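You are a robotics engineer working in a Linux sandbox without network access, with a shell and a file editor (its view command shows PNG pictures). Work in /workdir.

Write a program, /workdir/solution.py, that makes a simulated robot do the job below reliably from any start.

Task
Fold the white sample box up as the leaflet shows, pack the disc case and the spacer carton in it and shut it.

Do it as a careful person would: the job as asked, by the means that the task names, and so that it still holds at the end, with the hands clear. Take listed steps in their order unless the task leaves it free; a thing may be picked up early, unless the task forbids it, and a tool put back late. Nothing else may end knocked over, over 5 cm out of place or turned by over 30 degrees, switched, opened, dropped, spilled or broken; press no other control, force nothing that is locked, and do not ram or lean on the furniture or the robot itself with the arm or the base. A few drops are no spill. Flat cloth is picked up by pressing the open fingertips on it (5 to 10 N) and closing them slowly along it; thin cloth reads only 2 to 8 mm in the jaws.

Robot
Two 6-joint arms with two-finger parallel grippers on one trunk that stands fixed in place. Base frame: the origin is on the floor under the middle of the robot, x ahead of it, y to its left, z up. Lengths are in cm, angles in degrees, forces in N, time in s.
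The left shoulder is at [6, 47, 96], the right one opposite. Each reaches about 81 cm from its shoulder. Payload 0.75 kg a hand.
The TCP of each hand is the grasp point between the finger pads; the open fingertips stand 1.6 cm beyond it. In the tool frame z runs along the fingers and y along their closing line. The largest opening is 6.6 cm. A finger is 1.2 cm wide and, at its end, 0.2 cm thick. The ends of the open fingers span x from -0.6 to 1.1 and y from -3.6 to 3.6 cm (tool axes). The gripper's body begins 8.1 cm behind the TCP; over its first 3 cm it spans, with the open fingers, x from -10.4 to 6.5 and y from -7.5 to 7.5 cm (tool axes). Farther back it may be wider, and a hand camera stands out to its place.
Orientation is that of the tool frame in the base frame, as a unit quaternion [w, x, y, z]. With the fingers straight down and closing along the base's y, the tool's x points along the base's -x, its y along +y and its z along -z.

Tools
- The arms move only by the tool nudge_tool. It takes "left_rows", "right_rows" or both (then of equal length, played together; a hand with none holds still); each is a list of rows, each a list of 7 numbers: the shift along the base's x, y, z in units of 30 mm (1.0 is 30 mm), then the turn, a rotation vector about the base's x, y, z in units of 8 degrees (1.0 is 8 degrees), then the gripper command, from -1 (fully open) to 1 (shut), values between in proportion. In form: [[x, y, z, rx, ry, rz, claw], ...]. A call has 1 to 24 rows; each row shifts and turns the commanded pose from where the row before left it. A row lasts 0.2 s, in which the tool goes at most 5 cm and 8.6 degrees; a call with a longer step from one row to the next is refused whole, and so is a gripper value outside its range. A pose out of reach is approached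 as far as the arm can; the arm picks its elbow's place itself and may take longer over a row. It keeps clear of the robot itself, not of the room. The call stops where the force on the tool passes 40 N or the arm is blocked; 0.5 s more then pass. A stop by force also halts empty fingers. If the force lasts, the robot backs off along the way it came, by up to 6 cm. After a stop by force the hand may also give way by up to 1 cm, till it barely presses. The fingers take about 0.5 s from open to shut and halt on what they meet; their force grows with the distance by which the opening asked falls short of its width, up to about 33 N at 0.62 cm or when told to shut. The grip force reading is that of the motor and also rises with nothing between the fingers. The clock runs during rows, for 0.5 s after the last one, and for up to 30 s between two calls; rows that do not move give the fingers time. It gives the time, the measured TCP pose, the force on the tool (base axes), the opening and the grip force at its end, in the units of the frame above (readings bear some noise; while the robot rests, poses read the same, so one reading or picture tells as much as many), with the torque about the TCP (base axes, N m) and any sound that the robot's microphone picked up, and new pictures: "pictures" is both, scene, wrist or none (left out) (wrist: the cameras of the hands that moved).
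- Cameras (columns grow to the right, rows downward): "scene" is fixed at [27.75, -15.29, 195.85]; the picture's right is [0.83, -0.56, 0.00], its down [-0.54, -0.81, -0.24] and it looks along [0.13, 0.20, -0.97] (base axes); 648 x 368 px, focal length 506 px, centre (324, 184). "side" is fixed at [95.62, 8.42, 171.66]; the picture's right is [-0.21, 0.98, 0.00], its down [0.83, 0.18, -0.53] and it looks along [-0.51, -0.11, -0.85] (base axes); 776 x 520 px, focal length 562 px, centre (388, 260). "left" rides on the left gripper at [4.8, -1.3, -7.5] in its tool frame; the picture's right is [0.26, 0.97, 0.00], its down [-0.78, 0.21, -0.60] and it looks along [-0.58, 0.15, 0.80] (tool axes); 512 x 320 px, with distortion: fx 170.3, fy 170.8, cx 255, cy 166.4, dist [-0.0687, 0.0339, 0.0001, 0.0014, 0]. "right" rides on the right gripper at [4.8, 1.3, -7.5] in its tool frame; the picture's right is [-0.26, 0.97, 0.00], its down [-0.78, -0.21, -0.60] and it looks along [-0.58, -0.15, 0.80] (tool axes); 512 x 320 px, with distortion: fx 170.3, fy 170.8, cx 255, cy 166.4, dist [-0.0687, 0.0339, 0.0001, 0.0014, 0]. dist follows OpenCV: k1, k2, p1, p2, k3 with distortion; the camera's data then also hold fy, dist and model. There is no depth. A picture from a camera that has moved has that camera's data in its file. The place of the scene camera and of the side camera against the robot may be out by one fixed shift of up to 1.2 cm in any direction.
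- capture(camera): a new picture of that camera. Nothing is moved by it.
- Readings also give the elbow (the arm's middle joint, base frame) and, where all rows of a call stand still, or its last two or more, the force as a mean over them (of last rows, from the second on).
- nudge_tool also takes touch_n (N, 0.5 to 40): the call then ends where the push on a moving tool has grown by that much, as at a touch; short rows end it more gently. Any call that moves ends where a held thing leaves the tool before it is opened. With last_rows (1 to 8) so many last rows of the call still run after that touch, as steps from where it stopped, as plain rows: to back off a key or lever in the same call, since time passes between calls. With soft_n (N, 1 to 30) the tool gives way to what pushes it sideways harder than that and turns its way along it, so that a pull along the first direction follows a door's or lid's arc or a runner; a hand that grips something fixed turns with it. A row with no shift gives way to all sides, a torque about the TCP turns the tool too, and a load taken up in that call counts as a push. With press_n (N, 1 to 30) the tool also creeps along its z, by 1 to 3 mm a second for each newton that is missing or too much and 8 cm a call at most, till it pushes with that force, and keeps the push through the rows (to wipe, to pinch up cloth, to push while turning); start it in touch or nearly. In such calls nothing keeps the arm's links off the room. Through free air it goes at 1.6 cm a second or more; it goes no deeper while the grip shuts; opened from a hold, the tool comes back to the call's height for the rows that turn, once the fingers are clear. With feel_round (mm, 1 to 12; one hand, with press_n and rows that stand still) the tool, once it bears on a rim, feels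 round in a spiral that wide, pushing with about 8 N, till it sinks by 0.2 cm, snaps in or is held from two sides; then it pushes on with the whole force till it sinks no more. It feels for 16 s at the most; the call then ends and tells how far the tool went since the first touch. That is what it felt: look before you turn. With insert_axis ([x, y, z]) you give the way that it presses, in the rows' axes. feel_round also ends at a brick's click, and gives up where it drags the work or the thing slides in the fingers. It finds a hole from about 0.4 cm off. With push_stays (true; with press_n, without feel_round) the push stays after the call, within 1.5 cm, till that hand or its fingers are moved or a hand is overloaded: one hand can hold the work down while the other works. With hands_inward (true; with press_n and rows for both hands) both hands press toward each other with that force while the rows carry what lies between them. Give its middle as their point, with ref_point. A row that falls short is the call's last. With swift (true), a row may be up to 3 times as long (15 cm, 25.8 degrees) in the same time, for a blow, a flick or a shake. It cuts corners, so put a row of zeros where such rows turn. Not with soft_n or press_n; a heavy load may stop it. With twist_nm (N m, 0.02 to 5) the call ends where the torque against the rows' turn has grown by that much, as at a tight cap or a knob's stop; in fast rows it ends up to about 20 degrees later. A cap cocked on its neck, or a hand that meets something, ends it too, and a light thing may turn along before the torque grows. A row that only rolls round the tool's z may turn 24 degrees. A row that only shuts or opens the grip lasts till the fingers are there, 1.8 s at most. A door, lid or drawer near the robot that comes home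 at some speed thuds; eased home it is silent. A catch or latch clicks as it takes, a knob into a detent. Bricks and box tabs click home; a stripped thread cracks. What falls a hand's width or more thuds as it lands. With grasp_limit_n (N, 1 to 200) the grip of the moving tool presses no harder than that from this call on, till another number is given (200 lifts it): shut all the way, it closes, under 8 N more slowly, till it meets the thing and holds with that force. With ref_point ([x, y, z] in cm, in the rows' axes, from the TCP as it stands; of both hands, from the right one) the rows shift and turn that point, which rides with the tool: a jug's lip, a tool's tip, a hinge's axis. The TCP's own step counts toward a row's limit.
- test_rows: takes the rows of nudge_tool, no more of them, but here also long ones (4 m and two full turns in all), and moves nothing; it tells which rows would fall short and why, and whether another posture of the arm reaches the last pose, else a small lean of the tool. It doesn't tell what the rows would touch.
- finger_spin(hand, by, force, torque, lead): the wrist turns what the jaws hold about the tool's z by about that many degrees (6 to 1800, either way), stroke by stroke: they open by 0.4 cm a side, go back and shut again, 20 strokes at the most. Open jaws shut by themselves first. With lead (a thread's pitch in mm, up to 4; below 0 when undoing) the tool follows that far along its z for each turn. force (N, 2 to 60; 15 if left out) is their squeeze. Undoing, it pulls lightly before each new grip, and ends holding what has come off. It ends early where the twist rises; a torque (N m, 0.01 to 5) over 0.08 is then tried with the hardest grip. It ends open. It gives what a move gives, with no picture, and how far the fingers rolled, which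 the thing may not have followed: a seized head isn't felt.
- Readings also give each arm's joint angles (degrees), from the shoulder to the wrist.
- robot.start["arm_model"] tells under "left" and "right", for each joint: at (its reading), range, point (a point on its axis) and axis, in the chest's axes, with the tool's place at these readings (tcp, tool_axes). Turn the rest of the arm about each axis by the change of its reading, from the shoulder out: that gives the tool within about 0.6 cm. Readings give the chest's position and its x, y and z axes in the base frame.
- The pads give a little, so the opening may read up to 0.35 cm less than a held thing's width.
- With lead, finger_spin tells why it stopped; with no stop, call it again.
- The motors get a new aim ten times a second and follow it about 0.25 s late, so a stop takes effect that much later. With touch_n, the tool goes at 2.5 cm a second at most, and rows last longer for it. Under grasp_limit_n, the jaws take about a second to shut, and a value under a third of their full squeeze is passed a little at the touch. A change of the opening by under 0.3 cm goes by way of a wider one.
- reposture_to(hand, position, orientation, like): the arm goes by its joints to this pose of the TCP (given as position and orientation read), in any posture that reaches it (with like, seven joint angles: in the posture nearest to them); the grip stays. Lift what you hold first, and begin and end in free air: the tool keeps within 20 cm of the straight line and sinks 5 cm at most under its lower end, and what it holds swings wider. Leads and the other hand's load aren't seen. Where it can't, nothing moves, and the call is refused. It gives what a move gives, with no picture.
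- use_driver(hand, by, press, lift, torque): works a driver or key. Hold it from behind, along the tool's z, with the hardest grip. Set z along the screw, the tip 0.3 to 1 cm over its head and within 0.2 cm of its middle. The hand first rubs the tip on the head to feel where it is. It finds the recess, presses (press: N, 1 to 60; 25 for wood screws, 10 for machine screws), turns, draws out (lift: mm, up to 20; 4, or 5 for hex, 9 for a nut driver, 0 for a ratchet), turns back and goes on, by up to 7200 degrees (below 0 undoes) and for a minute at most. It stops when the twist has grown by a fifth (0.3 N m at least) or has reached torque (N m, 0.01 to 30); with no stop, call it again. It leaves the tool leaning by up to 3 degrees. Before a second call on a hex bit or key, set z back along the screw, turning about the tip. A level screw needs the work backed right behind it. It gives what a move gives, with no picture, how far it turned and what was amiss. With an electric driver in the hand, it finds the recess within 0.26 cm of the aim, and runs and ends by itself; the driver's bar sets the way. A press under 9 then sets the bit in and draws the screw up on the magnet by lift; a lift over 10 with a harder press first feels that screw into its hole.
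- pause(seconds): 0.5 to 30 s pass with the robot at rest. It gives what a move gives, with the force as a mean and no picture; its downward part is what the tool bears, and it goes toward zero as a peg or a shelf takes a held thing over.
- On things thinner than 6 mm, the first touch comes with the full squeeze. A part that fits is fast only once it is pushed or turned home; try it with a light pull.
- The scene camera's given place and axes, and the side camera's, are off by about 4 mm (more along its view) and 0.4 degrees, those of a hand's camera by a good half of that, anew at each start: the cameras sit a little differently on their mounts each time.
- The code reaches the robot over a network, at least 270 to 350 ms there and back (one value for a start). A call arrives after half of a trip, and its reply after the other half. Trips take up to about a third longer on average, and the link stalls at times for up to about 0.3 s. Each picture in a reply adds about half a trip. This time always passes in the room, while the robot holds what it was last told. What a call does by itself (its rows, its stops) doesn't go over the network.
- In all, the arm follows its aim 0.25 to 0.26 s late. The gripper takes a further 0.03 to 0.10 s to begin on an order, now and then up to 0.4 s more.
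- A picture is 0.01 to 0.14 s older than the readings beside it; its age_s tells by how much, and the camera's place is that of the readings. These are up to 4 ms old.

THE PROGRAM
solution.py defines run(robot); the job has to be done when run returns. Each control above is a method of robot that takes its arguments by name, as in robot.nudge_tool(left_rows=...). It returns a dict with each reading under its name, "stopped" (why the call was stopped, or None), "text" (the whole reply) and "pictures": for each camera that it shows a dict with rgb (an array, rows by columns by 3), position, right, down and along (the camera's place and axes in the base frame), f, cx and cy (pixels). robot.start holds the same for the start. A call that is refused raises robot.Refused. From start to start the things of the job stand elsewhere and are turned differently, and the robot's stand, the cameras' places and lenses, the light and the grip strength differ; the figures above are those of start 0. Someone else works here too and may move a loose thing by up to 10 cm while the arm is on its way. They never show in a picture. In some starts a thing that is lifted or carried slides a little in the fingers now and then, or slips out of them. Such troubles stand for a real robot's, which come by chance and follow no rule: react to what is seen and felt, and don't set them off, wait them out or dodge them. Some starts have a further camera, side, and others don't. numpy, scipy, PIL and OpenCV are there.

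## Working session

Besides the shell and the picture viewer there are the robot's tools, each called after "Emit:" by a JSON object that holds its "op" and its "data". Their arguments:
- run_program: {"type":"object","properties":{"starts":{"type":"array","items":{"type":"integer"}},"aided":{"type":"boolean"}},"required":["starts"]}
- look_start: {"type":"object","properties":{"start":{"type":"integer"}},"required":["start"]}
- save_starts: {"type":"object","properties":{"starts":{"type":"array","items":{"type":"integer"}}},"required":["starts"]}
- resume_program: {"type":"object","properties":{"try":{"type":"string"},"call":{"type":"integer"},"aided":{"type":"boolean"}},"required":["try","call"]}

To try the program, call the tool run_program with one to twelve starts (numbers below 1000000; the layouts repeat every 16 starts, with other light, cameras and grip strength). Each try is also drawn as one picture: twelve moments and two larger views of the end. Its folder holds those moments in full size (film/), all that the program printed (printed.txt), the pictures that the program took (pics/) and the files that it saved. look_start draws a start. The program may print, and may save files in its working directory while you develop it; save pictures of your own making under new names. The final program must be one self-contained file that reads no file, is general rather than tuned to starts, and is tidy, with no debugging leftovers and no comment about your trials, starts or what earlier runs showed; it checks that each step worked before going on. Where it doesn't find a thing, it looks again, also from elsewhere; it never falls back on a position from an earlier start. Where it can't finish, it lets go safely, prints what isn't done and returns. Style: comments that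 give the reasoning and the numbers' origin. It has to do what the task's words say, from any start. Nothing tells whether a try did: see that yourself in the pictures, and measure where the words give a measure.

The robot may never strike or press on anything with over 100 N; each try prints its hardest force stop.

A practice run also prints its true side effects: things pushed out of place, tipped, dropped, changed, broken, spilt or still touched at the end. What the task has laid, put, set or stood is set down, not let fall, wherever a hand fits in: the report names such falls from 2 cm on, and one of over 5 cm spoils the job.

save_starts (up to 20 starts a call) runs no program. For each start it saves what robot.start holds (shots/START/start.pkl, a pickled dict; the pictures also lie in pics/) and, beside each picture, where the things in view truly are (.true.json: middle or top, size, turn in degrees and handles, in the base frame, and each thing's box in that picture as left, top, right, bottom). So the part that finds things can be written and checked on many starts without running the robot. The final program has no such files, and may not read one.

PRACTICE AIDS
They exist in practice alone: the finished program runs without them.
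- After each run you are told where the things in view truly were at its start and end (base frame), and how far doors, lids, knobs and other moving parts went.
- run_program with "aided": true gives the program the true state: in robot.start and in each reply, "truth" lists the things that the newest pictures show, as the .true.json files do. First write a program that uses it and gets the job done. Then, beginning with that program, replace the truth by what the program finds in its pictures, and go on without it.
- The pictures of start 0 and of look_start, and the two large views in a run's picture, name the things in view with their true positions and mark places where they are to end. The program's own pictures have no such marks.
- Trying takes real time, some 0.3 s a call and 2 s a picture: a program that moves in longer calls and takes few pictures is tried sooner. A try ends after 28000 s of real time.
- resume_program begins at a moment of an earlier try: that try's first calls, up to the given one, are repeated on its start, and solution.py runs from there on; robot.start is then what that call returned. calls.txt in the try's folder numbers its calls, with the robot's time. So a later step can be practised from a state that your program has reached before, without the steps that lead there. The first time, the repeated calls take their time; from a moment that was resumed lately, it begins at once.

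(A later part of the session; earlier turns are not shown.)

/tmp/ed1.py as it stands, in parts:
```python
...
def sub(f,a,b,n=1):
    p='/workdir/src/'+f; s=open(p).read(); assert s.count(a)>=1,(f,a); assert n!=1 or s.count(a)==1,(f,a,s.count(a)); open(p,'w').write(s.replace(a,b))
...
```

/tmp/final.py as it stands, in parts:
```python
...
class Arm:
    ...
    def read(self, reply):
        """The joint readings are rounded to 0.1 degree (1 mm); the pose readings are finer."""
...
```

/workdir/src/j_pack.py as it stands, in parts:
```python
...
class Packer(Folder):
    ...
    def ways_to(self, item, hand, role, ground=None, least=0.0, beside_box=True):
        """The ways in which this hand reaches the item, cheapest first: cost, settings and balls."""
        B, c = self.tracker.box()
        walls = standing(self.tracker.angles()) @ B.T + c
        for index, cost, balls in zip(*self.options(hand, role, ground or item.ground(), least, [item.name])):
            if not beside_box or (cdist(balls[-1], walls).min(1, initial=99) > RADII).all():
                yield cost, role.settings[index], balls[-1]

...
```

```bash
cd /workdir; cat src/j_pack.py; sed -n 265,319p src/g_ways.py; cat /tmp/reach.py
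```

```text
# ---------------------------------------------------------------- packing

# Grips, as the hand's lean, its distance from the item's middle and its roll. Only the upright ones fit
# between the box's walls; the others reach up to 9 cm farther.
UPRIGHT = [(lean, 0, 0) for lean in (0, 10, -10, 18, -18, 25, -25, 30)]
EASY, PACKING = grasp_role(UPRIGHT[:-1], {}), grasp_role(UPRIGHT, {})
FETCHING = grasp_role([(lean, off, roll) for lean in (0, 14, -14, 26, -26, 38, -38, -46) for off in (0, 2, 3.8)
                       for roll in (0, -10, 10) if abs(lean) > 20 or not off], {})
# States of back wall and lid before the lid is swung over: flat, sunk, raised, and bent at the wrong hinge.
LID_AJAR = [(0, 0), (12, 1), (LID_LOW, 1), (3, 23), (16, 26)]
# And after that: sprung back, leaning on a finger, standing on its tuck, and shut.
LID_OVER = [(40, 25), (52, 50), (74, 50), (80, 64), (89, 91)]


class Packer(Folder):
    """The steps that fill the box and shut it."""

    def __init__(self, robot):
        super().__init__(robot)
        self.todo[-1:-1] = [item.name for item in self.items]
        self.stowed = set()
        self.carried = None
        self.swung = False      # whether the lid has been swung over

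    def raise_back(self):
        """Lifts the lid by a wing, so that it stays ajar and a finger gets under its end later."""
        if self.tracker.angles()["back"] > 18:      # it had risen before something stopped the step
            return
        if self.lid_rise() < 8:
            self.check(dict.fromkeys(EARS[:2], 81))
        hand, settings = self.brace("back" if self.loose else "back, packed")
        start = self.lid_rise()
        self.approach(hand, *lid_pinch(settings, start, 5), 3.5)
        self.go(hand, lid_pinch(settings, start), (None, None, 0), (), (), (), grasp_limit_n=14)
        self.note("pinched", hand, 0)
        if not 0.05 < self.arms[hand].gap < 0.6:
            raise Stopped("the fingers missed the %s" % settings[0])
        for totals in np.split(np.linspace(start, LID_UP, 18), 3):
            self.go(hand, *(lid_pinch(settings, total) for total in totals), step=1)
            self.note("lid", hand, totals[-1])
        self.call("pause", seconds=3)
        self.go(hand, *(lid_pinch(settings, total) for total in np.linspace(LID_UP, 38, 8)), (None, None, 3), (), lid_pinch(settings, 38, 5), step=1.5)
        self.let_go(HANDS[hand == "left"])
        self.see_lid()
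        angles = self.tracker.angles()
        if angles["back"] < 12 < angles["lid"]:     # the lid has bent instead: an ear that leans outward blocks the wall
            self.check(dict.fromkeys(EARS[:2], 87))
        if self.lid_rise() < 14:
            raise Stopped("the back wall has not stayed up")

    def lid_rise(self):
        """The angle under which the lid's end is seen from the foot of the back wall."""
        M, t = fold(self.tracker.angles())["lid"]
        _, y, z = M @ PANELS["tuck"][1] + t - PANELS["back"][1]
        return max(0.0, np.degrees(np.arctan2(z, y)))

    def see_lid(self):
        """The scene camera tells well how far the lid has turned in all, and a hand's camera how
        its two hinges share that."""
        states = LID_AJAR + LID_OVER * self.swung
        self.see_from_afar(LID, states)
        misses = np.abs(np.sum(states, 1) - self.lid_turn())
        self.see(self.overlook(), LID, [state for state, miss in zip(states, misses) if miss < misses.min() + 42])

    def lid_turn(self):
        return sum(self.tracker.angles()[hinge] for hinge in LID)

    def ways_to(self, item, hand, role, ground=None, least=0.0, beside_box=True):
        """The ways in which this hand reaches the item, cheapest first: cost, settings and balls."""
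        B, c = self.tracker.box()
        walls = standing(self.tracker.angles()) @ B.T + c
        for index, cost, balls in zip(*self.options(hand, role, ground or item.ground(), least, [item.name])):
            if not beside_box or (cdist(balls[-1], walls).min(1, initial=99) > RADII).all():
                yield cost, role.settings[index], balls[-1]

    def grasps(self, *arguments):
        """For each grip among those ways, the least cost and its settings."""
        found = {}
        for cost, settings, _ in self.ways_to(*arguments):
            found.setdefault(settings[0], (cost, settings))
        return found

    def rim(self, item, ground):
        return border(item.size / 2, 2) @ ground[0].T + ground[1]

    def fits(self, item, ground, beside_box=True):
        """Whether an item can lie there, on the table and with room for the fingers."""
        rim, placed = self.rim(item, ground), self.tracker.placed()
        blank = np.vstack([marks(placed)[0][::3], *(R @ vec(*PANELS[name][3].mean(0), 0) + t for name, (R, t) in placed.items())])
        return (self.table.distance(rim).max() < -1 and self.clearance(rim + EZ, 0, [item.name]) > 2
                and (not beside_box or cdist(rim[:, :2], blank[:, :2]).min() > 2.8))

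    def aside(self, item, ground):
        """How far an item would lie from the blank if that lay where both hands reach it best."""
        lid = np.sign(self.tracker.box()[0][1, 1])
        return Solid.block((28, 56, 50), vec(42, 7 * lid, TABLE)).distance(self.rim(item, ground)).min()

    def find_stowage(self, item):
        """Hand, settings there and here, and the place that is most out of the way."""
        options = {hand: self.grasps(item, hand, FETCHING) for hand in HANDS}
        hands, far = [hand for hand in HANDS if options[hand]], 8 if "front" in self.todo else 0
        grounds = [(rot(EZ, yaw), c) for c in self.on_table(2, -3) for yaw in range(0, 180, 15)
                   if any(np.linalg.norm(c - self.arms[hand].shoulder) < 72 for hand in hands)]
        for ground in sorted(grounds, key=lambda g: 0.05 * np.linalg.norm(g[1] - item.c) - min(far, self.aside(item, g))):
            for hand in hands:
                if self.grasps(item, hand, EASY, ground, 1.0) and self.fits(item, ground):
                    there = self.grasps(item, hand, FETCHING, ground, 0.5)
                    grips = sorted(there.keys() & options[hand].keys(), key=lambda g: there[g][0] + options[hand][g][0])
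                    if grips:
                        return hand, options[hand][grips[0]][1], there[grips[0]][1], ground
        return None

    def find_rake(self, item, beside_box=True):
        """The pull of the fewest strokes after which the item can be gripped: the hand, its poses,
        and the points that hand and item need free. A hand pulls only toward itself, so that it
        also reaches the next stroke."""
        (B, c), rakes = item.ground(), {}
        pulls = [(pull * (2 - hooks), pull, hooks, angle) for pull in range(4, 20, 3) for hooks in (True, False)
                 for angle in range(0, 360, 90 if hooks else 30)]
        for _, pull, hooks, angle in sorted(pulls):
            out = (rot(EZ, angle) @ EX).round(9)
            end = B, c - pull * B @ out
            if self.fits(item, end, beside_box) and any(self.grasps(item, hand, FETCHING, end, 1.0, beside_box) for hand in HANDS):
                if (hooks, angle) not in rakes:
                    role = rake_role(item.size, out, hooks)
                    rakes[hooks, angle] = [(hand, *way) for hand, arm in self.arms.items() if unit(c - arm.shoulder) @ B @ out > 0.3
                                           for way in self.ways_to(item, hand, role, None, 0, beside_box)]
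                if rakes[hooks, angle]:
                    hand, _, poses, balls = min(rakes[hooks, angle], key=lambda rake: rake[1])
                    return hand, poses, np.vstack([self.rim(item, end), balls[balls[:, 2] - RADII < TABLE + 6]])
        return None

    def clear(self, items):
        """Moves one of these items to where it is out of the way and easy to pick, or at least
        rakes it to where it can be gripped, or draws the box away to make room for that."""
        for item in items:
            stowage = self.find_stowage(item)
            if stowage:
                hand, here, there, ground = stowage
                self.pick(hand, item, here)
                self.place(hand, item, there, lambda: ground, 4)
                return self.stowed.add(item.name)
        for item in items:
            rake = self.find_rake(item)
            if rake:
                return self.rake(item, *rake[:2])
        rake = self.find_rake(items[0], False)
        if not (rake and self.relocate(free=rake[2])):
            raise Failed("no hand reaches the %s" % items[0].name)

    def reach(self, hand, item, p, R, opening):
        """Takes a hand to a pose given in the item's frame, and corrects it by its own camera."""
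        def pose():
            B, c = item.ground()
            return B @ p + c, B @ R

        if np.linalg.norm(self.arms[hand].pose()[0] - pose()[0]) > 3:
            self.park(HANDS[hand == "left"])
            self.travel(hand, *pose(), opening)
        self.settle(hand, *pose())
        self.locate(hand, item)

    def rake(self, item, hand, poses):
        self.reach(hand, item, *poses[0])       # with open fingers: shut ones would hide it from the camera
        B, c = item.ground()
        (p, R), (end, R_end) = ((B @ p + c, B @ R) for p, R, _ in poses[1:])
        self.move(hand, (None, None, 0), (), ())
        self.settle(hand, p + EZ, R)
        self.move(hand, (p,), (None, None, None, -8 * EZ), (end, R_end, None, -8 * EZ + 2 * unit(end - p)),
                  (None, None, None, 0 * EZ), (end + 0.3 * unit(p - end) + 4 * EZ,), step=0.5)
        self.park(hand)
        self.seek_item(item)

    def pick(self, hand, item, settings):
        arm = self.arms[hand]

        def pose(lift):
            (B, c), (p, R) = item.ground(), grasp_pose(settings, lift)
            return B @ p + c, B @ R

        for lift in (4, 2.3):
            self.reach(hand, item, *grasp_pose(settings, lift), OPEN)
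        self.settle(hand, *pose(2.3))
        self.move(hand, pose(0), step=0.7)
        self.note("down", hand, 0)
        self.move(hand, (None, None, item.size[1] - 1), (), (), (), (), grasp_limit_n=25)
        self.note("gripped", hand, 0)
        if abs(arm.gap - item.size[1]) > 0.5:
            raise Stopped("the fingers missed the %s" % item.name)
        item.attach(arm)
        origin = item.ground()
        self.carried = hand, item, settings, lambda: origin, 4      # how to put it back
        self.solids.pop(item.name, None)
        self.move(hand, pose(3), step=1)

    def place(self, hand, item, settings, ground, height):
        """Sets a held item down from that height. ground tells the axes and the point on which
        it is to lie; the item may have slid in the fingers, so it is looked at first."""
        arm = self.arms[hand]

        def pose(lift, off=0):
            (B, c), (p, R) = ground(), grasp_pose(settings, lift)
            return B @ p + c - off, B @ R

        self.travel(hand, *pose(height))
        for _ in range(2):
            self.settle(hand, *pose(height))
            view = self.watch(hand)
        item.follow(arm)
        item.fit(view, np.r_[0.6, 0.6, 0.4, np.radians((5, 5, 5))])
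        off = (item.c - arm.pose()[0] + pose(0)[0] - ground()[1]) * [1, 1, 0]
        item.attach(arm)
        self.settle(hand, *pose(height, off))
        self.move(hand, pose(0.7, off), step=1)
        arm.held, self.carried = np.zeros((0, 3)), None
        self.move(hand, pose(0, off), (None, None, None, -5 * EZ), step=0.3)
        self.note("set", hand, 0)
        self.move(hand, (None, None, item.size[1] + 0.8, 0 * EZ), (), (), pose(3, off), pose(height + 0.5, off), step=1.2)
        item.R, item.c = ground()[0], ground()[1] + item.size[2] / 2 * EZ
        self.locate(hand, item)

    def pack(self, item):
        for _ in range(20):
            options = {hand: self.grasps(item, hand, PACKING) for hand in HANDS}
            if any(options.values()):
                break
            self.clear([item] + [other for other in self.loose if other is not item and other.name not in self.stowed])
        else:
            raise Failed("no hand reaches the %s" % item.name)
        hand = min(HANDS, key=lambda h: min(options[h].values(), default=(np.inf,))[0])
        self.roles[item.name] = [grasp_role(options[hand], self.tracker.angles(), item.spot, 6.3, [hand])]
        (hand, settings), = self.choose(item.name)
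        self.pick(hand, item, options[hand][settings[0]][1])
        self.place(hand, item, settings, lambda: (self.tracker.box()[0], self.world(item.spot)[0]), 6.3)
        if np.linalg.norm(item.ground()[1] - self.world(item.spot)[0]) > 1.5:
            raise Stopped("the %s lies amiss" % item.name)
        self.loose.remove(item)
        del self.solids[item.name]

    def shut(self):
        """One hand steadies the box while the other one swings the lid over. The first hand then
        guides the tuck in behind the front wall."""
        if self.is_shut():
            return
        if self.lid_rise() < 12:
            self.redo(["back"], "the back wall has sunk")
        bent = self.tracker.angles()["lid"] > 18
        hand, settings = self.brace("lid, bent" if bent else "lid")
        helper = HANDS[hand == "left"]
        self.swing(hand, settings, bent)
        self.tuck_in(hand, settings, helper)
        self.let_go(helper)
        self.let_go(hand)
        self.see_lid()
        if not self.is_shut():
            raise Stopped("the lid has not stayed shut")

    def swing(self, hand, settings, bent):
        """If the lid's hinge passes 55 degrees before the back wall stands, the wings run into the ears."""
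        arm, total = self.arms[hand], np.clip(self.lid_rise() - 3, 10, 76)
        self.approach(hand, *lid_push(settings, total, 2, 8 * (total < 60)))
        self.go(hand, lid_push(settings, total, 2))
        self.swung = True
        if bent:
            self.go(hand, *(lid_push(settings, t) for t in np.arange(total, 80, 3)), *(lid_touch(settings, 52, 46, a) for a in (12, 2)), step=1.2)
            self.note("low", hand, 52)
            self.push(hand, [lid_touch(settings, back, 46, 2) for back in (62, 72, 82, 90, 90)], 5)
            legs = [[(*lid_touch(settings, 90, 48, 5), 0 * EZ)], [lid_push(settings, 143)]]
        else:
            legs = [[lid_push(settings, t) for t in totals] for totals in (np.arange(total, 129, 3), (132, 136), (140, 143))]
        for leg in legs:
            self.go(hand, *leg, step=1.2)
            self.note("over", hand, 143)
            if np.linalg.norm(arm.pose()[0] - arm.target()[0]) > 1.5:
                raise Stopped("the lid has jammed")

    def tuck_in(self, hand, settings, helper):
        """The tuck's end passes the top of the front wall when the lid has turned by 165 degrees.
        Until then the helping hand keeps it pushed in. If the lid still comes to stand on it,
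        2 cm too high, that is tried again before the lid can spring back."""
        arm, spot, (B, c) = self.arms[hand], self.arms[helper].target(), self.tracker.box()
        x, R = ((spot[0] - c) @ B)[0], B.T @ spot[1]

        def tucking(y, z=7.2):
            return vec(x, y - 0.48 * abs(R[1, 0]), z), R, 0.0

        self.go(helper, (None, None, None, 0 * EZ), tucking(-9), tucking(-11.5), step=1)
        self.go(hand, *(lid_push(settings, t) for t in (148, 153, 158, 162)), step=0.6)
        for farther in (0, 0.3, 0.6):
            self.note("hover", hand, 162)
            self.go(helper, tucking(-9.8), step=0.5)
            self.settle(helper, within=0.2)
            self.push(helper, [tucking(y + farther) for y in (-8.6, -8, -7.5, -7.5)], 5)
            self.go(hand, lid_push(settings, 165), step=0.3)
            self.push(helper, [tucking(farther - 7.7, 6.6)], 5)
            self.go(hand, lid_push(settings, 171.5 + 3 * farther), step=0.3)
            self.note("in", hand, 171.5)
            self.go(helper, (*tucking(-11.5, 6.8), 0 * EZ), step=1)
            self.go(hand, lid_push(settings, 180), (None, None, None, -10 * EZ), (), step=0.4)
            self.note("pressed", hand, 0)
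            if arm.pose()[0][2] < arm.target()[0][2] + 1:
                break
            self.go(hand, (None, None, None, 0 * EZ), lid_push(settings, 159), lid_push(settings, 162), step=0.6)

    def is_shut(self):
        """The lid is seen to lie level, and the spacer's colour does not show under it."""
        if self.lid_turn() < 170:
            return False
        self.park(*HANDS)
        return not self.items[-1].spot_in(self.picture("scene"), places_round(self.tracker.box()[1], 20, 1), 1)
    leans about the closing line and rolls only a little, since both pads have to reach down the
    block's sides."""
    (lean, off, roll), spin = settings
    R = rot(EZ, spin) @ rot(EX, roll) @ DOWN @ rot(EY, lean)
    return rot(EZ, spin) @ vec(off * np.sign(lean), 0, 0.75 + np.abs(R[2, :2]) @ (0.48, 1.2) + lift), R


def grasp_role(grips, angles, spot=np.zeros(3), lift=4.0, hands=HANDS):
    return Role([(abs(grip[0]) / 15 + grip[1] / 2 + abs(grip[2]) / 6, s,
                  [(spot + p, R, OPEN) for p, R in (grasp_pose(s, lift), grasp_pose(s))])
                 for grip in grips for spin in (0, 180) for s in [(grip, spin)]], angles, hands=hands)


def rake_role(size, out, hooks):
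    """The shut fingers pressed behind the face of a block that looks toward out, and drawn back by
    4.5 cm. Where they cannot hook it so, they press on its top. The block then follows about half
    of the stroke, which has to end before they slide off, and the hand rights itself as it comes
    nearer, lest its wrist become straight."""
    spots = [((out / 2 + EZ) * size - 0.5 * EZ, 4.5)] if hooks else [
        (spot, min(4.5, 2 * np.min((size / 2 + np.sign(out) * spot - 0.5)[:2] / (np.abs(out[:2]) + 1e-9))))
        for x in np.linspace(-1, 1, 5) for y in (-1, 0, 1) for spot in [vec(x, y, 0) * (size / 2 - 1.1) + size[2] * EZ]]
    ways = []
    for lean, toward in [(0, 0)] + [(lean, toward) for lean in (25, 38, 46, 52)[:4 - hooks] for toward in range(0, 360, 15)]:
        for yaw in (90, 270):
            R, R_end = (rot(EZ, toward) @ rot(EX, a) @ rot(EZ, yaw) @ DOWN for a in (lean, lean if hooks else min(lean, 41)))
            for spot, stroke in spots:
                p = against(spot, out, R, size[2])[0] if hooks else spot + 0.48 * abs(R[2, 0]) * EZ
                poses = [(p + 3 * EZ, R, OPEN), (p, R, 0.0), (p - stroke * out, R_end, 0.0)]
                ways.append((lean / 20 - stroke + abs(cross(spot, out)[2]) / 4, poses, poses))
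    return Role(ways, {})


def make_roles():
    """For each step, what it asks of one hand or of two."""
    angles, roles = dict.fromkeys(SIDES, 90), {}
    for side in SIDES:
        roles[side] = [straddle_role(side, {**angles, side: 0})]
    for ear in EARS:
        roles[ear] = [ear_role(ear, angles), pinch_role([PANELS[ear][0]], angles, True)]
        angles[ear] = 85
    roles["inner"] = [straddle_role("inner", angles)]
    on_floor = hold_role([(x, y, abs(y - 3.5)) for x in (-2, 0, 2) for y in (2.5, 4, 5.5)], 2.0, angles)
    roles["raise"] = [raise_role(angles), on_floor]
    roles["front"] = [front_role(angles), on_floor, latch_role(angles)]
    angles.update(front=90, top=90, inner=90)
    for flap in LID_FLAPS:
        roles[flap] = [straddle_role(flap, angles)]
        angles[flap] = 95
    swept = lid_sweep(angles, [lid_angles(total).values() for total in (40, 60, LID_UP)])
    roles["back"] = [lift_role(angles), hold_role([(x, y, abs(y + 2) / 3) for x in (-3, 0, 3) for y in (-4, -2, 0)], 2.0, angles, swept)]
    roles["back, packed"] = [roles["back"][0], hold_role([(x, -3, 0) for x in (-3, 0, 3)], 2.0, angles, swept, 2.2)]
    roles["lid"] = [shut_role(angles, False), steady_role(angles)]
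    roles["lid, bent"] = [shut_role(angles, True), roles["lid"][1]]
    roles["view"] = [view_role()]
    return roles
import sys; args=sys.argv[1:]; sys.argv=['x']
__name__='m'
exec(open('/workdir/dev/dry.py').read())
import copy
for s in map(int,args):
    g=make(s); out=[]; fake(g,out)
    while g.todo[0]!='disc case':
        g.tidy(); step=g.next_step(); g.choose(step); setang(g,step); g.todo.remove(step)
    g.tracker.expect('back',26,1)
    x0=g.tracker.x.copy(); G0=[it.ground() for it in g.items]; st0=set(g.stowed)
    print(s,'box',x0[:2],np.degrees(x0[3]).round(),[it.c[:2] for it in g.items])
    for k,it in enumerate(g.items):
        near=min(g.arms.values(),key=lambda a:np.linalg.norm(a.shoulder-G0[k][1]))
        if np.linalg.norm((near.shoulder-G0[k][1])[:2])<58: continue
        for d,a in [(10,-50),(10,0),(10,50),(7,0),(7,65)]:
            g.tracker.x=x0.copy(); g.stowed=set(st0)-{it.name}; g.loose=list(g.items[k:]); g.todo=[i.name for i in g.items[k:]]+['lid']
            for i,G in zip(g.items,G0): lay(g,i,G)
            if k: del g.solids['disc case']
            ground=G0[k][0],G0[k][1]+d*rot(EZ,a)@unit((G0[k][1]-near.shoulder)*[1,1,0])
            if not g.fits(it,ground): continue
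            lay(g,it,ground); out.clear(); t=time.time()
            for tries in range(3):
                try: g.pack(it); res='ok'; break
                except Failed as e: res='FAIL %s'%e
            print('  ',it.name[:4],d,a,ground[1][:2].round(),'%.0f'%min(np.linalg.norm((a_.shoulder-ground[1])[:2]) for a_ in g.arms.values()),res,''.join(out).replace('rake spac','R').replace('rake disc','R').replace("<R ","").replace(" 1 ","t").replace(" 0 ","h").replace(">","")[:200],'%.0fs'%(time.time()-t),flush=True)
```

```bash
cd /workdir; cat src/k_job.py; cat dev/e_full.py; cat dev/build.sh; ls dev
```

```text
# ---------------------------------------------------------------- the job

class Job(Packer):
    """Takes the steps in turn, and takes a step again if something stopped it."""

    def tidy(self):
        """Clears the items out of the place where the blank is folded. One that has been moved is
        moved again if it can now get farther, as by the other hand."""
        def worth(item):
            now = self.aside(item, item.ground())
            if now >= 2 or item.name not in self.stowed:
                return now < 2
            stowage = self.find_stowage(item)
            return stowage and self.aside(item, stowage[3]) > now + 4

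        for _ in range(6 * ("front" in self.todo)):
            items = list(filter(worth, self.loose))
            if not items:
                break
            self.clear(items)

    def next_step(self):
        """The box can be moved only by a flap that stands, so any flap in reach may come first."""
        if self.handles():
            return self.todo[0]
        # The box creeps a little under the strokes, so a flap with reach to spare is better.
        for flaps, spare in ((SIDES, 2), (SIDES, 0.7), (LID_FLAPS, 1), (SIDES + LID_FLAPS, 0), (SIDES + LID_FLAPS, -0.7)):
            for flap in flaps:
                if self.plan(self.roles[flap], least=spare):
                    return flap
        raise Failed("no hand reaches a flap of the box")

    def glance(self):
        """Someone may have moved an item."""
        view = self.picture("scene")
        for item in self.loose:
            before = item.c
            if self.spot_item(view, item) and np.linalg.norm(item.c - before) > 3:
                self.stowed.discard(item.name)

    def perform(self, step):
        # The front wall locks only between upright sides. The tuck has to meet the front wall
        # from outside, so it stays short of square.
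        goals = {**dict.fromkeys(SIDES, (94, 4)), "inner": (90, 4), **dict.fromkeys(LID_FLAPS, (92, 4)), "tuck": (80, 3)}
        if step in goals:
            self.crease(step, *goals[step])
        elif step in EARS:
            self.fold_ear(step)
        elif step in ("raise", "front", "back", "lid"):
            {"raise": self.raise_front, "front": self.lock_front, "back": self.raise_back, "lid": self.shut}[step]()
        else:
            self.pack(next(item for item in self.items if item.name == step))

    def free_hands(self):
        """Puts back what a hand still carries, and lifts the hands off the work. Returns those."""
        if self.carried and self.arms[self.carried[0]].grips():
            with suppress(Stopped):
                self.place(*self.carried)
        self.carried = None
        low = [hand for hand, arm in self.arms.items() if arm.pose()[0][2] < TABLE + 22]
        for arm in self.arms.values():
            arm.held = np.zeros((0, 3))
        for hand in sorted(low, key=lambda h: self.arms[h].load[2], reverse=True):
            with suppress(Stopped):
                self.withdraw(hand)
        return low

    def recover(self, step):
        """After a stop, nothing is taken for granted that the step may have changed."""
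        hinges = chain(step) if step in EARS else [step] * (step in HINGES and step not in FRONT[:1] + LID)
        guesses = {hinge: (self.tracker.angles()[hinge], 12) for hinge in hinges}
        for hand in sorted(self.free_hands(), key=lambda h: np.linalg.norm(self.local(h)[0]))[:1]:
            if guesses:
                self.measure(hand, guesses, 1.0)
        if step in ("raise", "front"):
            self.see_front()
        if step in LID or "back" not in self.todo:
            self.see_lid()
        self.park(*HANDS)
        self.tracker.disturb(0.5, 1.5)
        self.look("scene")
        if self.tracker.share < 0.75:
            self.seek("box", self.spot_box_nearby)
        for item in self.loose:
            self.seek_item(item)

    def work(self):
        step, stopped, stops = None, False, Counter()
        while self.todo:
            try:
                if stopped:
                    self.recover(step)
                step, stopped = None, False
                self.glance()
                self.tidy()
                step = self.next_step()
                self.perform(step)
                self.todo.remove(step)
                self.doubt = 0
            except Failed as stop:
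                self.note("STOP " + str(stop), "left", stops[step])
                print("Stopped at %.0f s: %s" % (self.reply["t"], stop))
                self.doubt, stopped = stops[step], True
                stops[step] += 1
                if stops[step] > 7:
                    raise
        self.park(*HANDS)


def run(robot):
    job = Job(robot)
    try:
        job.survey()
        job.work()
    except (Failed, robot.Refused) as failure:
        with suppress(Failed, robot.Refused):
            job.free_hands()
            job.park(*HANDS)
        print("Not done, because %s: %s" % (failure, ", ".join(job.todo)))
_perform=Job.perform
def perform(g,step):
    save(g,step.replace(' ','_'),True); n=g.robot.n; print('==== #%d'%n,step); _perform(g,step); DONE.append('%s %d'%(''.join(w[0] for w in step.split()) if ' ' in step else step,g.robot.n-n))
Job.perform=perform
_reloc=Folder.relocate
def reloc(g,*a,**k):
    r=_reloc(g,*a,**k); DONE.append('[%.0f,%.0f,%.0f]'%(*g.tracker.x[:2],np.degrees(g.tracker.x[3])) if r else '[no]'); return r
Folder.relocate=reloc
_rec=Job.recover
def rec(g,step):
    DONE.append('STOP@%d'%g.robot.n); _rec(g,step)
Job.recover=rec
DONE=[]
LIMIT=1800
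class Enough(Exception): pass
_call=Rig.call
def call(g,*a,**k):
    if g.robot.n>LIMIT: raise Enough('limit')
    return _call(g,*a,**k)
Rig.call=call
def run(robot):
    g=None
    try:
        g=setup(robot,Job); g.work()
    except (Failed,Enough) as e: print('FAILED #%d'%g.robot.n if g else 'FAILED',e)
    except Exception:
        import traceback; print(traceback.format_exc()[-190:])
        print(traceback.format_exc()); print(traceback.format_exc()[-190:])
    finally:
        builtins.print(' '.join(DONE)); flush(1)
#!/bin/bash
# build.sh [statefile]
cd /workdir; cat src/[a-y]_*.py dev/devlib.py dev/common.py dev/e.py > solution.py
if [ -n "$1" ]; then python -c "
import sys,zlib,base64
print('STATE=%r'%base64.b64encode(zlib.compress(open(sys.argv[1],'rb').read())).decode())" $1 >> solution.py; fi
python -c "import ast;ast.parse(open('solution.py').read())"
a.png
ajar
att
b.png
ba.py
build.sh
common.py
devlib.py
dry.py
e.py
e_full.py
err.pkl
fake.py
fake_final.py
final.py
fit.py
fit2.py
fit3.py
fit4.py
flat.py
fr.py
geom.py
head.py
hist.py
kin.py
last
last.sh
lib0.py
m0.png
m1.png
m2.png
mkset.py
mont.py
o.txt
one
probe.py
ratchet.py
rect.py
rect2.py
rock.py
set062.pkl
sh
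show.sh
step
stops.py
strokes.py
t1.py
t10.py
t11.py
t12.py
t13.py
t14.py
t15.py
t16.py
t17.py
t18.py
t19.py
t2.py
t20.py
t21.py
t22.py
t22.sh
t23.py
t24.py
t3.py
t4.py
t5.py
t6.py
t7.py
t8.py
t9.py
tips.py
trial.py
views.pkl
vis0.py
```

```bash
cd /workdir; cat dev/devlib.py dev/common.py | head -150; cat src/f_plan.py | sed -n 1,184p
```

```text
# ================================================================ development only
import pickle, base64, zlib, time
np.set_printoptions(precision=2,suppress=True,linewidth=220)
TN={'front wall':'front','wall top':'top','inner wall':'inner','back wall':'back','lid flap':'tuck','left lid wing':'left wing','right lid wing':'right wing'}
def short(n):
    n=n.replace('white sample box','box').replace('box ',''); return TN.get(n,n)
class Spy:
    """Wraps the robot: keeps truth, counts calls, logs."""
    def __init__(s,robot):
        s.robot=robot; s.start=robot.start; s.Refused=robot.Refused; s.T={}; s.n=0; s.L=[]; s.rig=None; s.note(robot.start)
    def note(s,r):
        for t in r.get('truth') or []: s.T[short(t['name'])]=t
    def __getattr__(s,name):
        f=getattr(s.robot,name)
        def g(**kw):
            r=f(**kw); s.n+=1; s.note(r)
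            if name!='capture':
                extra=[x for x in r['text'].split('\n') if not x.startswith(('left_','right_','chest','t:','stops so far','right joints','left joints'))]
                if extra: print('   #%d'%s.n,' | '.join(extra)[:260])
                if s.rig: s.L.append(dict(n=s.n,name=name,r={k:v for k,v in r.items() if k not in('pictures','text','truth')},hands=[h for h in HANDS if h+'_rows' in kw or kw.get('hand')==h],
                    arms={h:dict(aim=a.aim,goal=a.goal,heading=a.heading,load=a.load,error=a.error) for h,a in s.rig.arms.items()}))
            return r
        return g
    def dump(s): pickle.dump((s.start.get('arm_model'),s.L),open('log.pkl','wb'))
    def angles(s): return {k:t['now'] for k,t in s.T.items() if 'now' in t}
def fmt(d,lim=0.7): return ' '.join('%s=%.0f'%(''.join(w[0] for w in k.split()).upper() if ' ' in k else k,v) for k,v in d.items() if abs(v)>lim)
def W(g,*p):
    B,c=g.tracker.box(); return c+B@vec(*p)
def inbox(g,p):
    B,c=g.tracker.box(); return (p-c)@B
def rep(g,h,tag=''):
    a=g.arms[h]; B,c=g.tracker.box(); p,R=a.pose(); T=g.robot.T.get('box')
    print('#%d'%g.robot.n,tag,h[0],'tip',inbox(g,p),'miss',(p-a.target()[0])@B,'F',(a.force@B).round(1),'gap',a.gap,g.reply[h+'_grip_force'],fmt(g.robot.angles()),T and (T['centre'][:2],T['yaw'],T['tilt']))
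def truth_angles(g,sd=1.):
    for k,v in g.robot.angles().items():
        if k in HINGES: g.tracker.expect(k,v,sd if abs(v)>.5 else .2)
def truth_box(g):
    T=g.robot.T['box']; g.tracker.x[:4]=[*T['centre'][:2],74,np.radians(T['yaw'])]
def draw(g,view,name):
    im=view.rgb[...,::-1].astype('u1'); im=cv2.resize(im,None,fx=2,fy=2,interpolation=cv2.INTER_CUBIC); uv,found,_=g.tracker.last
    for u,f in zip(uv,found): cv2.circle(im,(int(u[0]*2+1),int(u[1]*2+1)),1,(0,200,0) if f else (0,0,255),-1)
    cv2.imwrite(name+'.jpg',im)
def begin(robot,cls=None):
    spy=Spy(robot); cls=cls or Rig
    if 'STATE' in globals() and robot.start['t']>0:
        d,spy.n,T=dec(pickle.loads(zlib.decompress(base64.b64decode(STATE))),{}); g=cls.__new__(cls); g.__dict__.update(d); g.robot=spy; spy.T={**T,**spy.T}; g.resumed=True; g.carried=None; g.__dict__.setdefault('set',{}); g.__dict__.setdefault('clicks',0); g.doubt=0; g.roles=make_roles(); [(a.__dict__.setdefault('knows','aim' if a.__dict__.get('sure',True) else 'nothing'),a.__dict__.setdefault('held',np.zeros((0,3))),a.__dict__.setdefault('twist',np.zeros(3))) for a in g.arms.values()]
    else: g=cls(spy); g.resumed=False
    spy.rig=g; return g
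def save(g,name,quiet=False):
    r=g.robot; d={k:v for k,v in g.__dict__.items() if k not in('robot','roles','carried')}; d['reply']={k:v for k,v in d['reply'].items() if k not in('pictures','truth')}
    open('state_%s.pkl'%name,'wb').write(dumps((d,r.n,r.T))); quiet or print('STATE',name,'call',r.n)
def enc(o,memo):
    if type(o).__name__ in('Arm','Tracker','Item','Solid') :
        if id(o) not in memo: memo[id(o)]=m={'__cls__':type(o).__name__}; m.update({k:enc(v,memo) for k,v in o.__dict__.items()})
        return memo[id(o)]
    if isinstance(o,dict): return {k:enc(v,memo) for k,v in o.items()}
    if isinstance(o,(list,tuple)): return type(o)(enc(v,memo) for v in o)
    return o
def dec(o,memo):
    if isinstance(o,dict) and '__cls__' in o:
        if id(o) not in memo:
            c=globals()[o['__cls__']]; memo[id(o)]=m=c.__new__(c); m.__dict__.update({k:dec(v,memo) for k,v in o.items() if k!='__cls__'})
        return memo[id(o)]
    if isinstance(o,dict): return {k:dec(v,memo) for k,v in o.items()}
    if isinstance(o,(list,tuple)): return type(o)(dec(v,memo) for v in o)
    return o
def dumps(o): return pickle.dumps(enc(o,{}))
_look=Rig.look
def look(g,camera,*a,**k):
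    arm=g.arms.get(camera); p0=arm and inbox(g,arm.pose()[0]); T=g.tracker
    v=_look(g,camera,*a,**k); draw(g,v,'v%03d%s'%(g.robot.n,camera[0]))
    if g.__dict__.get('quiet'): pass
    elif arm: print('   look#%d'%g.robot.n,camera[0],'%.2f %d'%(g.tracker.share,g.tracker.count),'moved',inbox(g,arm.pose()[0])-p0)
    else: print('   look#%d'%g.robot.n,camera,'%.2f %d'%(g.tracker.share,g.tracker.count),T.x[:3],np.degrees(T.x[3]).round(1))
    return v
Rig.look=look
def note(g,tag,h,v):
    a=g.arms[h]; B,c=g.tracker.box()
    if tag.startswith(('located','in hand','set','gripped')): print('   #%d'%g.robot.n,tag,'%.1f'%v,'gap %.2f'%a.gap,*[(it.name[:4],it.c-g.robot.T[it.name]['centre'],round((it.yaw()-g.robot.T[it.name]['yaw']+90)%180-90),g.robot.T[it.name]['tilt']) for it in g.items if it.name in g.robot.T and np.linalg.norm(it.c-a.pose()[0])<12]); return
    if 'box' not in g.robot.T: print('   #%d %s %.1f'%(g.robot.n,tag,v),'gap %.2f'%a.gap); return
    print('   #%d %s %.1f'%(g.robot.n,tag,v),'gap %.2f g%.0f'%(a.gap,g.reply[h+'_grip_force']),'F',(a.force@B).round(0),'miss',(a.pose()[0]-a.target()[0])@B,*(['ang',np.degrees(rotvec(a.pose()[1]@a.target()[1].T)@B).round(1),'T',(a.torque@B).round(0)] if tag in ('roll','tilt') else []),fmt(g.robot.angles()),'box',*g.robot.T['box']['centre'][:2],g.robot.T['box']['tilt'])
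Folder.note=note
USE_TRUTH=False
_measure=Folder.measure
def measure(g,hand,guesses,*a,**k):
    _measure(g,hand,guesses,*a,**k); A=g.tracker.angles(); T=g.robot.angles(); b=g.robot.T.get('box')
    print('#%d measured'%g.robot.n,*['%s guess %.0f seen %.1f+-%.1f true %.1f;'%(n,v[0],A[n],np.degrees(g.tracker.P[g.tracker.index(n),g.tracker.index(n)]**.5),T.get(n,-99)) for n,v in guesses.items()],'fit %.2f %d'%(g.tracker.share,g.tracker.count),b and 'box off %s %.1f'%(g.tracker.x[:2]-b['centre'][:2],np.degrees(g.tracker.x[3])-b['yaw']))
    if USE_TRUTH:
        for n in HINGES:
            if n in T and abs(T[n]-A[n])>3: g.tracker.expect(n,T[n],1.5)
    save(g,str(g.robot.n),True)
Folder.measure=measure
_choose=Folder.choose
def choose(g,*roles,**k):
    r=_choose(g,*roles,**k); print('#%d chose'%g.robot.n,*[(h,s if isinstance(s,tuple) and np.isscalar(s[1]) else (s[0],-s[1][:,2].round(2),s[1][:,1].round(2)) if isinstance(s,tuple) else (-s[:,2].round(2),s[:,1].round(2))) for h,s in r]); return r
Folder.choose=choose
def report(g):
    T=g.robot.T
    if 'box' not in T: return
    print('box',g.tracker.x[:2]-T['box']['centre'][:2],'%.2f'%g.tracker.x[2],'%.1f'%wrap(np.degrees(g.tracker.x[3])-T['box']['yaw']),'leaflet %.1f'%g.leaflet_score,*([g.leaflet[0][:2]-T['leaflet']['centre'][:2],'%.0f'%wrap(g.leaflet[1]-T['leaflet']['yaw'])] if 'leaflet' in T else []),
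      *[(it.c-T[it.name]['centre']) for it in g.items if it.name in T],list(g.solids)[2:],*[np.degrees(a.error) for a in g.arms.values()])
def setup(robot,cls):
    g=begin(robot,cls); g.quiet=0
    if not g.resumed: g.survey(); report(g); save(g,'cal')
    return g

import builtins
_lines=[]
def print(*a):
    _lines.append(' '.join(map(str,a)))
def flush(n=3):
    open('out.txt','w').write('\n'.join(_lines)+'\n'); builtins.print('\n'.join(l[:200] for l in _lines[-n:]))
_travel=Planner.travel
def travel(g,h,*a,**k):
    t=time.process_time(); _travel(g,h,*a,**k)
    if g.lack>0: print('   #%d travel lack %.1f'%(g.robot.n,g.lack),h,'%.1fs'%(time.process_time()-t))
Planner.travel=travel

# ---------------------------------------------------------------- planning

def between(a, b):
    """The least clearance between two arms, each given as the centres of its balls. The robot
    itself keeps 1.7 cm more round a forearm, as test_rows tells."""
    radii = RADII + 1.7 * (np.arange(len(RADII)) >= IS_BODY.stop)
    distance = np.linalg.norm(a[..., :, None, :] - b[..., None, :, :], axis=-1)
    return (distance - radii[:, None] - radii).min((-1, -2))


class Solid:
    """A convex obstacle, as the planes (normal, offset) that bound it in its own frame."""

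    def __init__(self, planes, centre=np.zeros(3), axes=np.eye(3)):
        planes = np.array(planes, float)
        planes /= np.linalg.norm(planes[:, :3], axis=1)[:, None]
        self.normals = planes[:, :3] @ axes.T
        self.offsets = planes[:, 3] + self.normals @ centre

    @classmethod
    def block(cls, size, centre, axes=np.eye(3)):
        return cls([(*(s * e), half) for e, half in zip(np.eye(3), vec(*size) / 2) for s in (1, -1)], centre, axes)

    def distance(self, points):
        return (points @ self.normals.T - self.offsets).max(-1)


# The robot's own platform, which carries the arms, and the beam and the column under it.
TRUNK = {"platform": Solid.block((60, 140, 8), vec(-10, 0, 88)), "beam": Solid.block((56, 140, 6.7), vec(-12, 0, 80.65)),
         "column": Solid.block((22, 22, 84), vec(0, 0, 42))}


class Role:
    """The ways in which one hand could do its part of a step.

    Each way is a cost, its settings, and the poses (place, axes, opening) that it passes in the
    box frame. Ways on which the gripper would meet the table or a standing panel are dropped.
    beside tells for a helping hand which poses of the other hand and of its own may coincide. A
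    hand that presses down, on the flat blank or at its last pose, needs the table under it. At
    that pose the arm also keeps off the points in swept, through which the other hand takes the lid.
    The points in raised, through which the hand takes its own flap, have to be free as well.
    """

    def __init__(self, ways, angles, beside=np.s_[::2, -1:], hands=HANDS, presses=False, swept=(), raised=()):
        self.beside, self.hands, self.swept, self.raised = beside, hands, swept, raised
        p, R, gap = (np.array([[pose[i] for pose in poses] for _, _, poses in ways]) for i in range(3))
        balls, walls = hand_balls(p, R, gap), standing(angles)[::2]
        body, radii = balls[:, :, IS_BODY], RADII[IS_BODY]
        keep = np.flatnonzero((body[..., 2] - radii).min((1, 2)) > 0.6)
        keep = [i for i in keep if not len(walls) or (cdist(body[i].reshape(-1, 3), walls).min(1)
                                                      .reshape(-1, len(radii)) > radii + 0.3).all()]
        self.p, self.R, self.balls = p[keep], R[keep], balls[keep]
        self.pressed = self.p[..., 2] < 0.5
        self.pressed[:, -1] |= presses
        self.cost = np.array([ways[i][0] for i in keep], float)
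        self.settings = [ways[i][1] for i in keep]


class Planner(Rig):
    """Chooses hands and postures, and takes the hands there without meeting anything."""

    def __init__(self, robot):
        super().__init__(robot)
        self.solids = dict(TRUNK)
        self.table = None       # the part of its top that has been seen, as a Solid
        self.doubt = 0          # blurs the costs, so that a step that keeps stopping is tried in other ways

    def clearance(self, balls, radii=RADII, ignore=()):
        return np.min([(solid.distance(balls) - radii).min(-1) for name, solid in self.solids.items() if name not in ignore], 0)

    def options(self, hand, role, box, least, ignore):
        """The ways that this hand can take with the box at that place: index, cost and balls."""
        arm, (B, c) = self.arms[hand], box
        q, elbow, reach = arm.ik(role.p @ B.T + c, B @ role.R)
        q = q - arm.error
        # The aim of a pressing shoulder leads by 0.05 radians; a straight wrist is singular.
        low, high = np.maximum(arm.limits[:, 0] + 0.12, [-9, -9, -9, -9, 0.3, -9]), arm.limits[:, 1] - [0.12, 0.05, 0.12, 0.12, 0.12, 0.12]
        # What is to spare, in cm.
        spare = np.minimum(reach - 0.7, (np.minimum(q - low, high - q) * [12, 24, 12, 12, 12, 12]).min(-1)).min(-1)
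        index = np.flatnonzero((hand in role.hands) & (spare > least) & (np.abs(np.diff(q, axis=1)).max((1, 2), initial=0) < 2))
        balls = arm_balls(role.balls[index] @ B.T + c, elbow[index])
        spare = np.minimum(spare[index], self.clearance(balls, ignore=ignore).min(-1, initial=99) - 0.8)
        # A press that leans by 20 degrees still has to meet the table, or it tips the box over the edge.
        over = -self.table.distance(balls[:, :, [0, 3]]).min(-1) - 0.36 * role.p[index, :, 2]
        spare = np.minimum(spare, np.where(role.pressed[index], over, 99).min(-1, initial=99))
        if len(role.raised):
            spare = np.minimum(spare, self.clearance(role.raised @ B.T + c, 0))
        if len(role.swept) and len(index):
            rest = balls[:, -1, IS_BODY.start:]
            apart = cdist(rest.reshape(-1, 3), role.swept @ B.T + c).min(1).reshape(rest.shape[:2])
            spare = np.minimum(spare, (apart - RADII[IS_BODY.start:]).min(1) - 1)
        cost = role.cost[index] + 3 * np.exp(-spare / 2) + 0.2 * np.abs(q[index, :, 3]).mean(1)
        cost += self.doubt * self.tracker.rng.random(len(cost))
        order = [i for i in np.argsort(cost) if spare[i] > least]
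        return index[order], cost[order], balls[order]

    def plan(self, roles, box=None, least=0.0, ignore=()):
        """The cheapest (hand, settings) for each role, or None. One hand takes the first role. The
        other one takes the rest, and keeps still at each one's last pose while the first works."""
        box, found = box or self.tracker.box(), []
        for worker, helper in (HANDS, HANDS[::-1]):
            index, cost, balls = self.options(worker, roles[0], box, least, ignore)
            helps = [self.options(helper, role, box, least, ignore) for role in roles[1:] if len(index)]
            for i in range(min(len(index), 12 if helps else 1) if all(len(h[0]) for h in helps) else 0):
                total, chosen = cost[i], [(worker, roles[0].settings[index[i]])]
                for role, (index2, cost2, balls2) in zip(roles[1:], helps):
                    apart = between(balls[i, role.beside[0], None], balls2[:60, None, role.beside[1]]).min((1, 2))
                    costs = np.where(apart > 1.5, cost2[:60] + 3 * np.exp(1 - apart / 2), np.inf)
                    total += costs.min()
                    chosen.append((helper, role.settings[index2[costs.argmin()]]))
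                if total < np.inf:
                    found.append((total, chosen))
        return min(found, key=lambda f: f[0])[1] if found else None

    def world(self, p=None, R=None, opening=None, load=None):
        """A waypoint given in the box frame, in the base frame."""
        B, c = self.tracker.box()
        return (None if p is None else c + B @ p, None if R is None else B @ R, opening, None if load is None else B @ load)

    def local(self, hand):
        B, c = self.tracker.box()
        p, R = self.arms[hand].pose()
        return (p - c) @ B, B.T @ R

    def go(self, hand, *way, **options):
        self.move(hand, *(self.world(*point) for point in way), **options)

    def room(self, hand, route):
        """Along a route of postures, the clearance from solids, other arm, table and box."""
        arm, other = self.arms[hand], self.arms[HANDS[hand == "left"]]
        p, R = arm.links(route + arm.error)[:2]
        balls = arm.balls(route)
        points = np.concatenate([balls, p[:, None] + arm.held @ R.transpose(0, 2, 1)], 1)
        radii = np.r_[RADII, np.zeros(len(arm.held))]
        B, c = self.tracker.box()
        walls = cdist(((points - c) @ B).reshape(-1, 3), self.walls).min(1, initial=99).reshape(points.shape[:2])
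        return np.array([self.clearance(points, radii), between(balls, other.balls(other.q)) - 1.5,
                         (points[..., 2] - radii).min(1) - TABLE - 1.5, (walls - radii).min(1)])

    def travel(self, hand, p, R, opening=None):
        """Goes to a pose by the joints. Routes by way of two more postures are tried, shortest
        first, for one that passes everything by 2.5 cm, or near its ends by as much as they do."""
        arm = self.arms[hand]
        if arm.load.any():
            self.withdraw(hand)
        goal, _, reach = arm.ik(p, R)
        if reach < 0:
            raise Stopped("a pose is out of the %s arm's reach" % hand)
        first, goal = arm.goal, goal - arm.error
        self.walls = standing(self.tracker.angles())[::2]
        ends = self.room(hand, np.array([first, goal])) - 0.4
        rng = self.tracker.rng
        lifts = [(0, 0), (0.06, 0), (0.12, 0), (0.25, 0), (0.45, 0.2), (0.7, 0.4), (0.5, 0.7), (1, 0.8)]
        detours = [np.tile(vec(0, -lift, tuck, 0, 0, 0), (2, 1)) for lift, tuck in lifts]
        detours += [size * (vec(0, -0.6, 0.3, 0, 0, 0) + vec(0.4, 0.3, 0.4, 0.3, 0.3, 0) * rng.standard_normal((2, 6)))
                    for size in np.linspace(0.2, 1.2, 250)]
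        least = np.inf
        for detour in detours:
            corners = [first, first + detour[0], goal + detour[1], goal]
            route = np.vstack([np.linspace(a, b, int(np.abs(b - a).max() / 0.09) + 2)[1:]
                               for a, b in zip(corners, corners[1:]) if np.abs(b - a).max() > 0] or [goal])
            beyond = np.maximum(arm.limits[:, 0] - route, route - arm.limits[:, 1]).max()
            wanted = np.minimum(*(ends[:, [i]] + 5 * np.abs(route - q).max(1) for i, q in enumerate((first, goal)))).clip(None, 2.5)
            lack = (wanted - self.room(hand, route)).max(1).clip(0).sum() + 50 * max(0, beyond)
            if lack < least:
                least, best = lack, route
            if not lack:
                break
        if least > 3:
            raise Failed("the %s hand finds no free way" % hand)
        self.lack = least
        # The fingers shut at once, but open only when they are well away from where they were.
        opening = arm.opening if opening is None else opening
        openings = np.where(np.arange(len(best)) < len(best) // 2, min(arm.opening, opening), opening)
        self.play(hand, [arm.lead_to(q, gap, np.zeros(3)) for q, gap in zip(best, openings)] + arm.lead_to_rest())

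    def park(self, *hands):
        """High beside its own shoulder, a hand is out of the cameras' and the other hand's way."""
        for hand in hands:
            arm = self.arms[hand]
            p = arm.shoulder + vec(21, -8 * np.sign(arm.shoulder[1]), 9)
            if np.linalg.norm(arm.pose()[0] - p) > 3:
                self.travel(hand, p, DOWN, OPEN)
```

```bash
cd /workdir; python3 - <<'E'
exec(open('/tmp/ed1.py').read())
sub('j_pack','for way in self.ways_to(item, hand, role, None, 0, beside_box)]','for way in self.ways_to(item, hand, role, None, -0.5, beside_box)]')
E
cat /tmp/ed1.py; grep -n "None, -0.5" src/j_pack.py; nproc; (time python3 /tmp/reach.py 4 10) 2>&1 | tail -40
```

```text
import re
def sub(f,a,b,n=1):
    p='/workdir/src/'+f; s=open(p).read(); assert s.count(a)>=1,(f,a); assert n!=1 or s.count(a)==1,(f,a,s.count(a)); open(p,'w').write(s.replace(a,b))
def between(f,a,b,new):
    p='/workdir/src/'+f; s=open(p).read(); i=s.index(a); j=s.index(b,i) if b else len(s); open(p,'w').write(s[:i]+new+s[j:])
2
4 box [ 34.3 -12.3] -12.0 [array([64.8, 14.3]), array([ 61., -32.])]
   disc 10 -50 [67.  4.] 74 ok  <disc l (-38, 3.8, 10)-27,42,120 a0 <disc l (-18, 0, 0) 3s
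   disc 10 0 [74.  9.] 77 ok  lt46 lt46 lt38 lt46 <disc l (-38, 3.8, 10)-27,42,120 a0 <disc l (-18, 0, 0) 4s
   disc 7 0 [71. 11.] 74 ok  <disc l (-38, 3.8, 10)-27,42,120 a0 <disc l (-18, 0, 0) 3s
   disc 7 65 [70. 18.] 71 FAIL no hand reaches the disc case  1s
10 box [46.2  0.2] 22.0 [array([ 67., -28.]), array([ 65.3, -11.7])]
   disc 10 0 [ 77. -25.] 74 ok  rt38 rt38 <disc r (38, 3.8, 10)-69,-24,15 a6 <disc r (-25, 0, 0) 1s
   disc 7 0 [ 74. -26.] 71 ok  <disc r (38, 2, 10)-69,-26,0 a7 <disc r (25, 0, 0) 0s
   spac 10 -50 [ 75. -15.] 76 ok  rt46 rt52 rt46 rt46 rt38 rt38 rt38 <spac r (26, 3.8, 10)-63,-14,0 a1 <spac r (-25, 0, 0) 2s
   spac 10 0 [74. -7.] 79 FAIL no hand reaches the spacer carton  2s
   spac 10 50 [67. -2.] 76 ok  rt46 rt46 rt46 rt46 rt38 rt38 <spac r (-38, 3.8, -10)-63,-12,15 a1 <spac r (-25, 0, 0) 1s
   spac 7 0 [71. -8.] 76 ok  rt46 rt46 rt52 rt46 rt38 rt38 rh46 <spac r (26, 2, 10)-65,-16,15 a3 <spac r (-25, 0, 0) 1s
   spac 7 65 [65. -5.] 72 ok  rt38 rt38 rt38 <spac r (26, 3.8, 10)-63,-12,15 a1 <spac r (-25, 0, 0) 1s

real	0m58.301s
user	0m58.828s
sys	0m0.088sTraceback (most recent call last):
  File "<stdin>", line 2, in <module>
  File "<string>", line 3, in sub
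FileNotFoundError: [Errno 2] No such file or directory: '/workdir/src/j_pack'
```

```bash
cd /workdir; python3 - <<'E'
exec(open('/tmp/ed1.py').read())
sub('j_pack.py','for way in self.ways_to(item, hand, role, None, 0, beside_box)]','for way in self.ways_to(item, hand, role, None, -0.5, beside_box)]')
E
(time python3 /tmp/reach.py 4) 2>&1 | tail -40; cat /tmp/reach2.py
```

```text
4 box [ 34.3 -12.3] -12.0 [array([64.8, 14.3]), array([ 61., -32.])]
   disc 10 -50 [67.  4.] 74 ok  <disc l (-38, 3.8, 10)-27,42,120 a0 <disc l (-18, 0, 0) 3s
   disc 10 0 [74.  9.] 77 ok  lt46 lt52 lt46 <disc l (-38, 3.8, 10)-27,42,120 a0 <disc l (-18, 0, 0) 4s
   disc 7 0 [71. 11.] 74 ok  <disc l (-38, 3.8, 10)-27,42,120 a0 <disc l (-18, 0, 0) 3s
   disc 7 65 [70. 18.] 71 ok  [disc case*: r 32,-6,2 n2] lt52 lt46 lt46 lt25 lt46 lt38 <disc l (-14, 0, 10)-27,42,120 a0 <disc l (-10, 0, 0) 6s

real	0m39.883s
user	0m40.204s
sys	0m0.092s
import sys; args=sys.argv[1:]; sys.argv=['x']
__name__='m'
exec(open('/workdir/dev/dry.py').read())
for s,k,xy,box in [(4,0,(69.7,18.3),(34.3,-12.3,-12)),(1,1,(71,-6),(35,-2,9)),(1,1,(75,-13),(35,-2,9)),(3,1,(75,11),(43.3,-.3,9))]:
    g=make(s); it=g.items[k]
    for step in g.todo[:g.todo.index('disc case')]: setang(g,step)
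    g.tracker.expect('back',26,1); g.tracker.put(rot(EZ,box[2]),vec(*box[:2],74)); lay(g,it,(it.R,vec(*xy,74))); B,c=it.ground()
    if k: del g.solids['disc case']
    print(s,xy,it.yaw(),{n:so.distance(c).round(1) for n,so in g.solids.items()})
    for angle in range(0,360,30):
        out=(rot(EZ,angle)@EX).round(9); hands=[h for h,a in g.arms.items() if unit(c-a.shoulder)@B@out>0.3]
        if not hands: continue
        role=rake_role(it.size,out,False)
        print('  ',(B@out)[:2],[(p,int(g.fits(it,(B,c-p*B@out))),sum(len(g.grasps(it,h,FETCHING,(B,c-p*B@out),1.0)) for h in HANDS)) for p in range(4,20,3)],[(h,[len(list(g.ways_to(it,h,role,None,l))) for l in (0,-.5,-1,-2)]) for h in hands])
```

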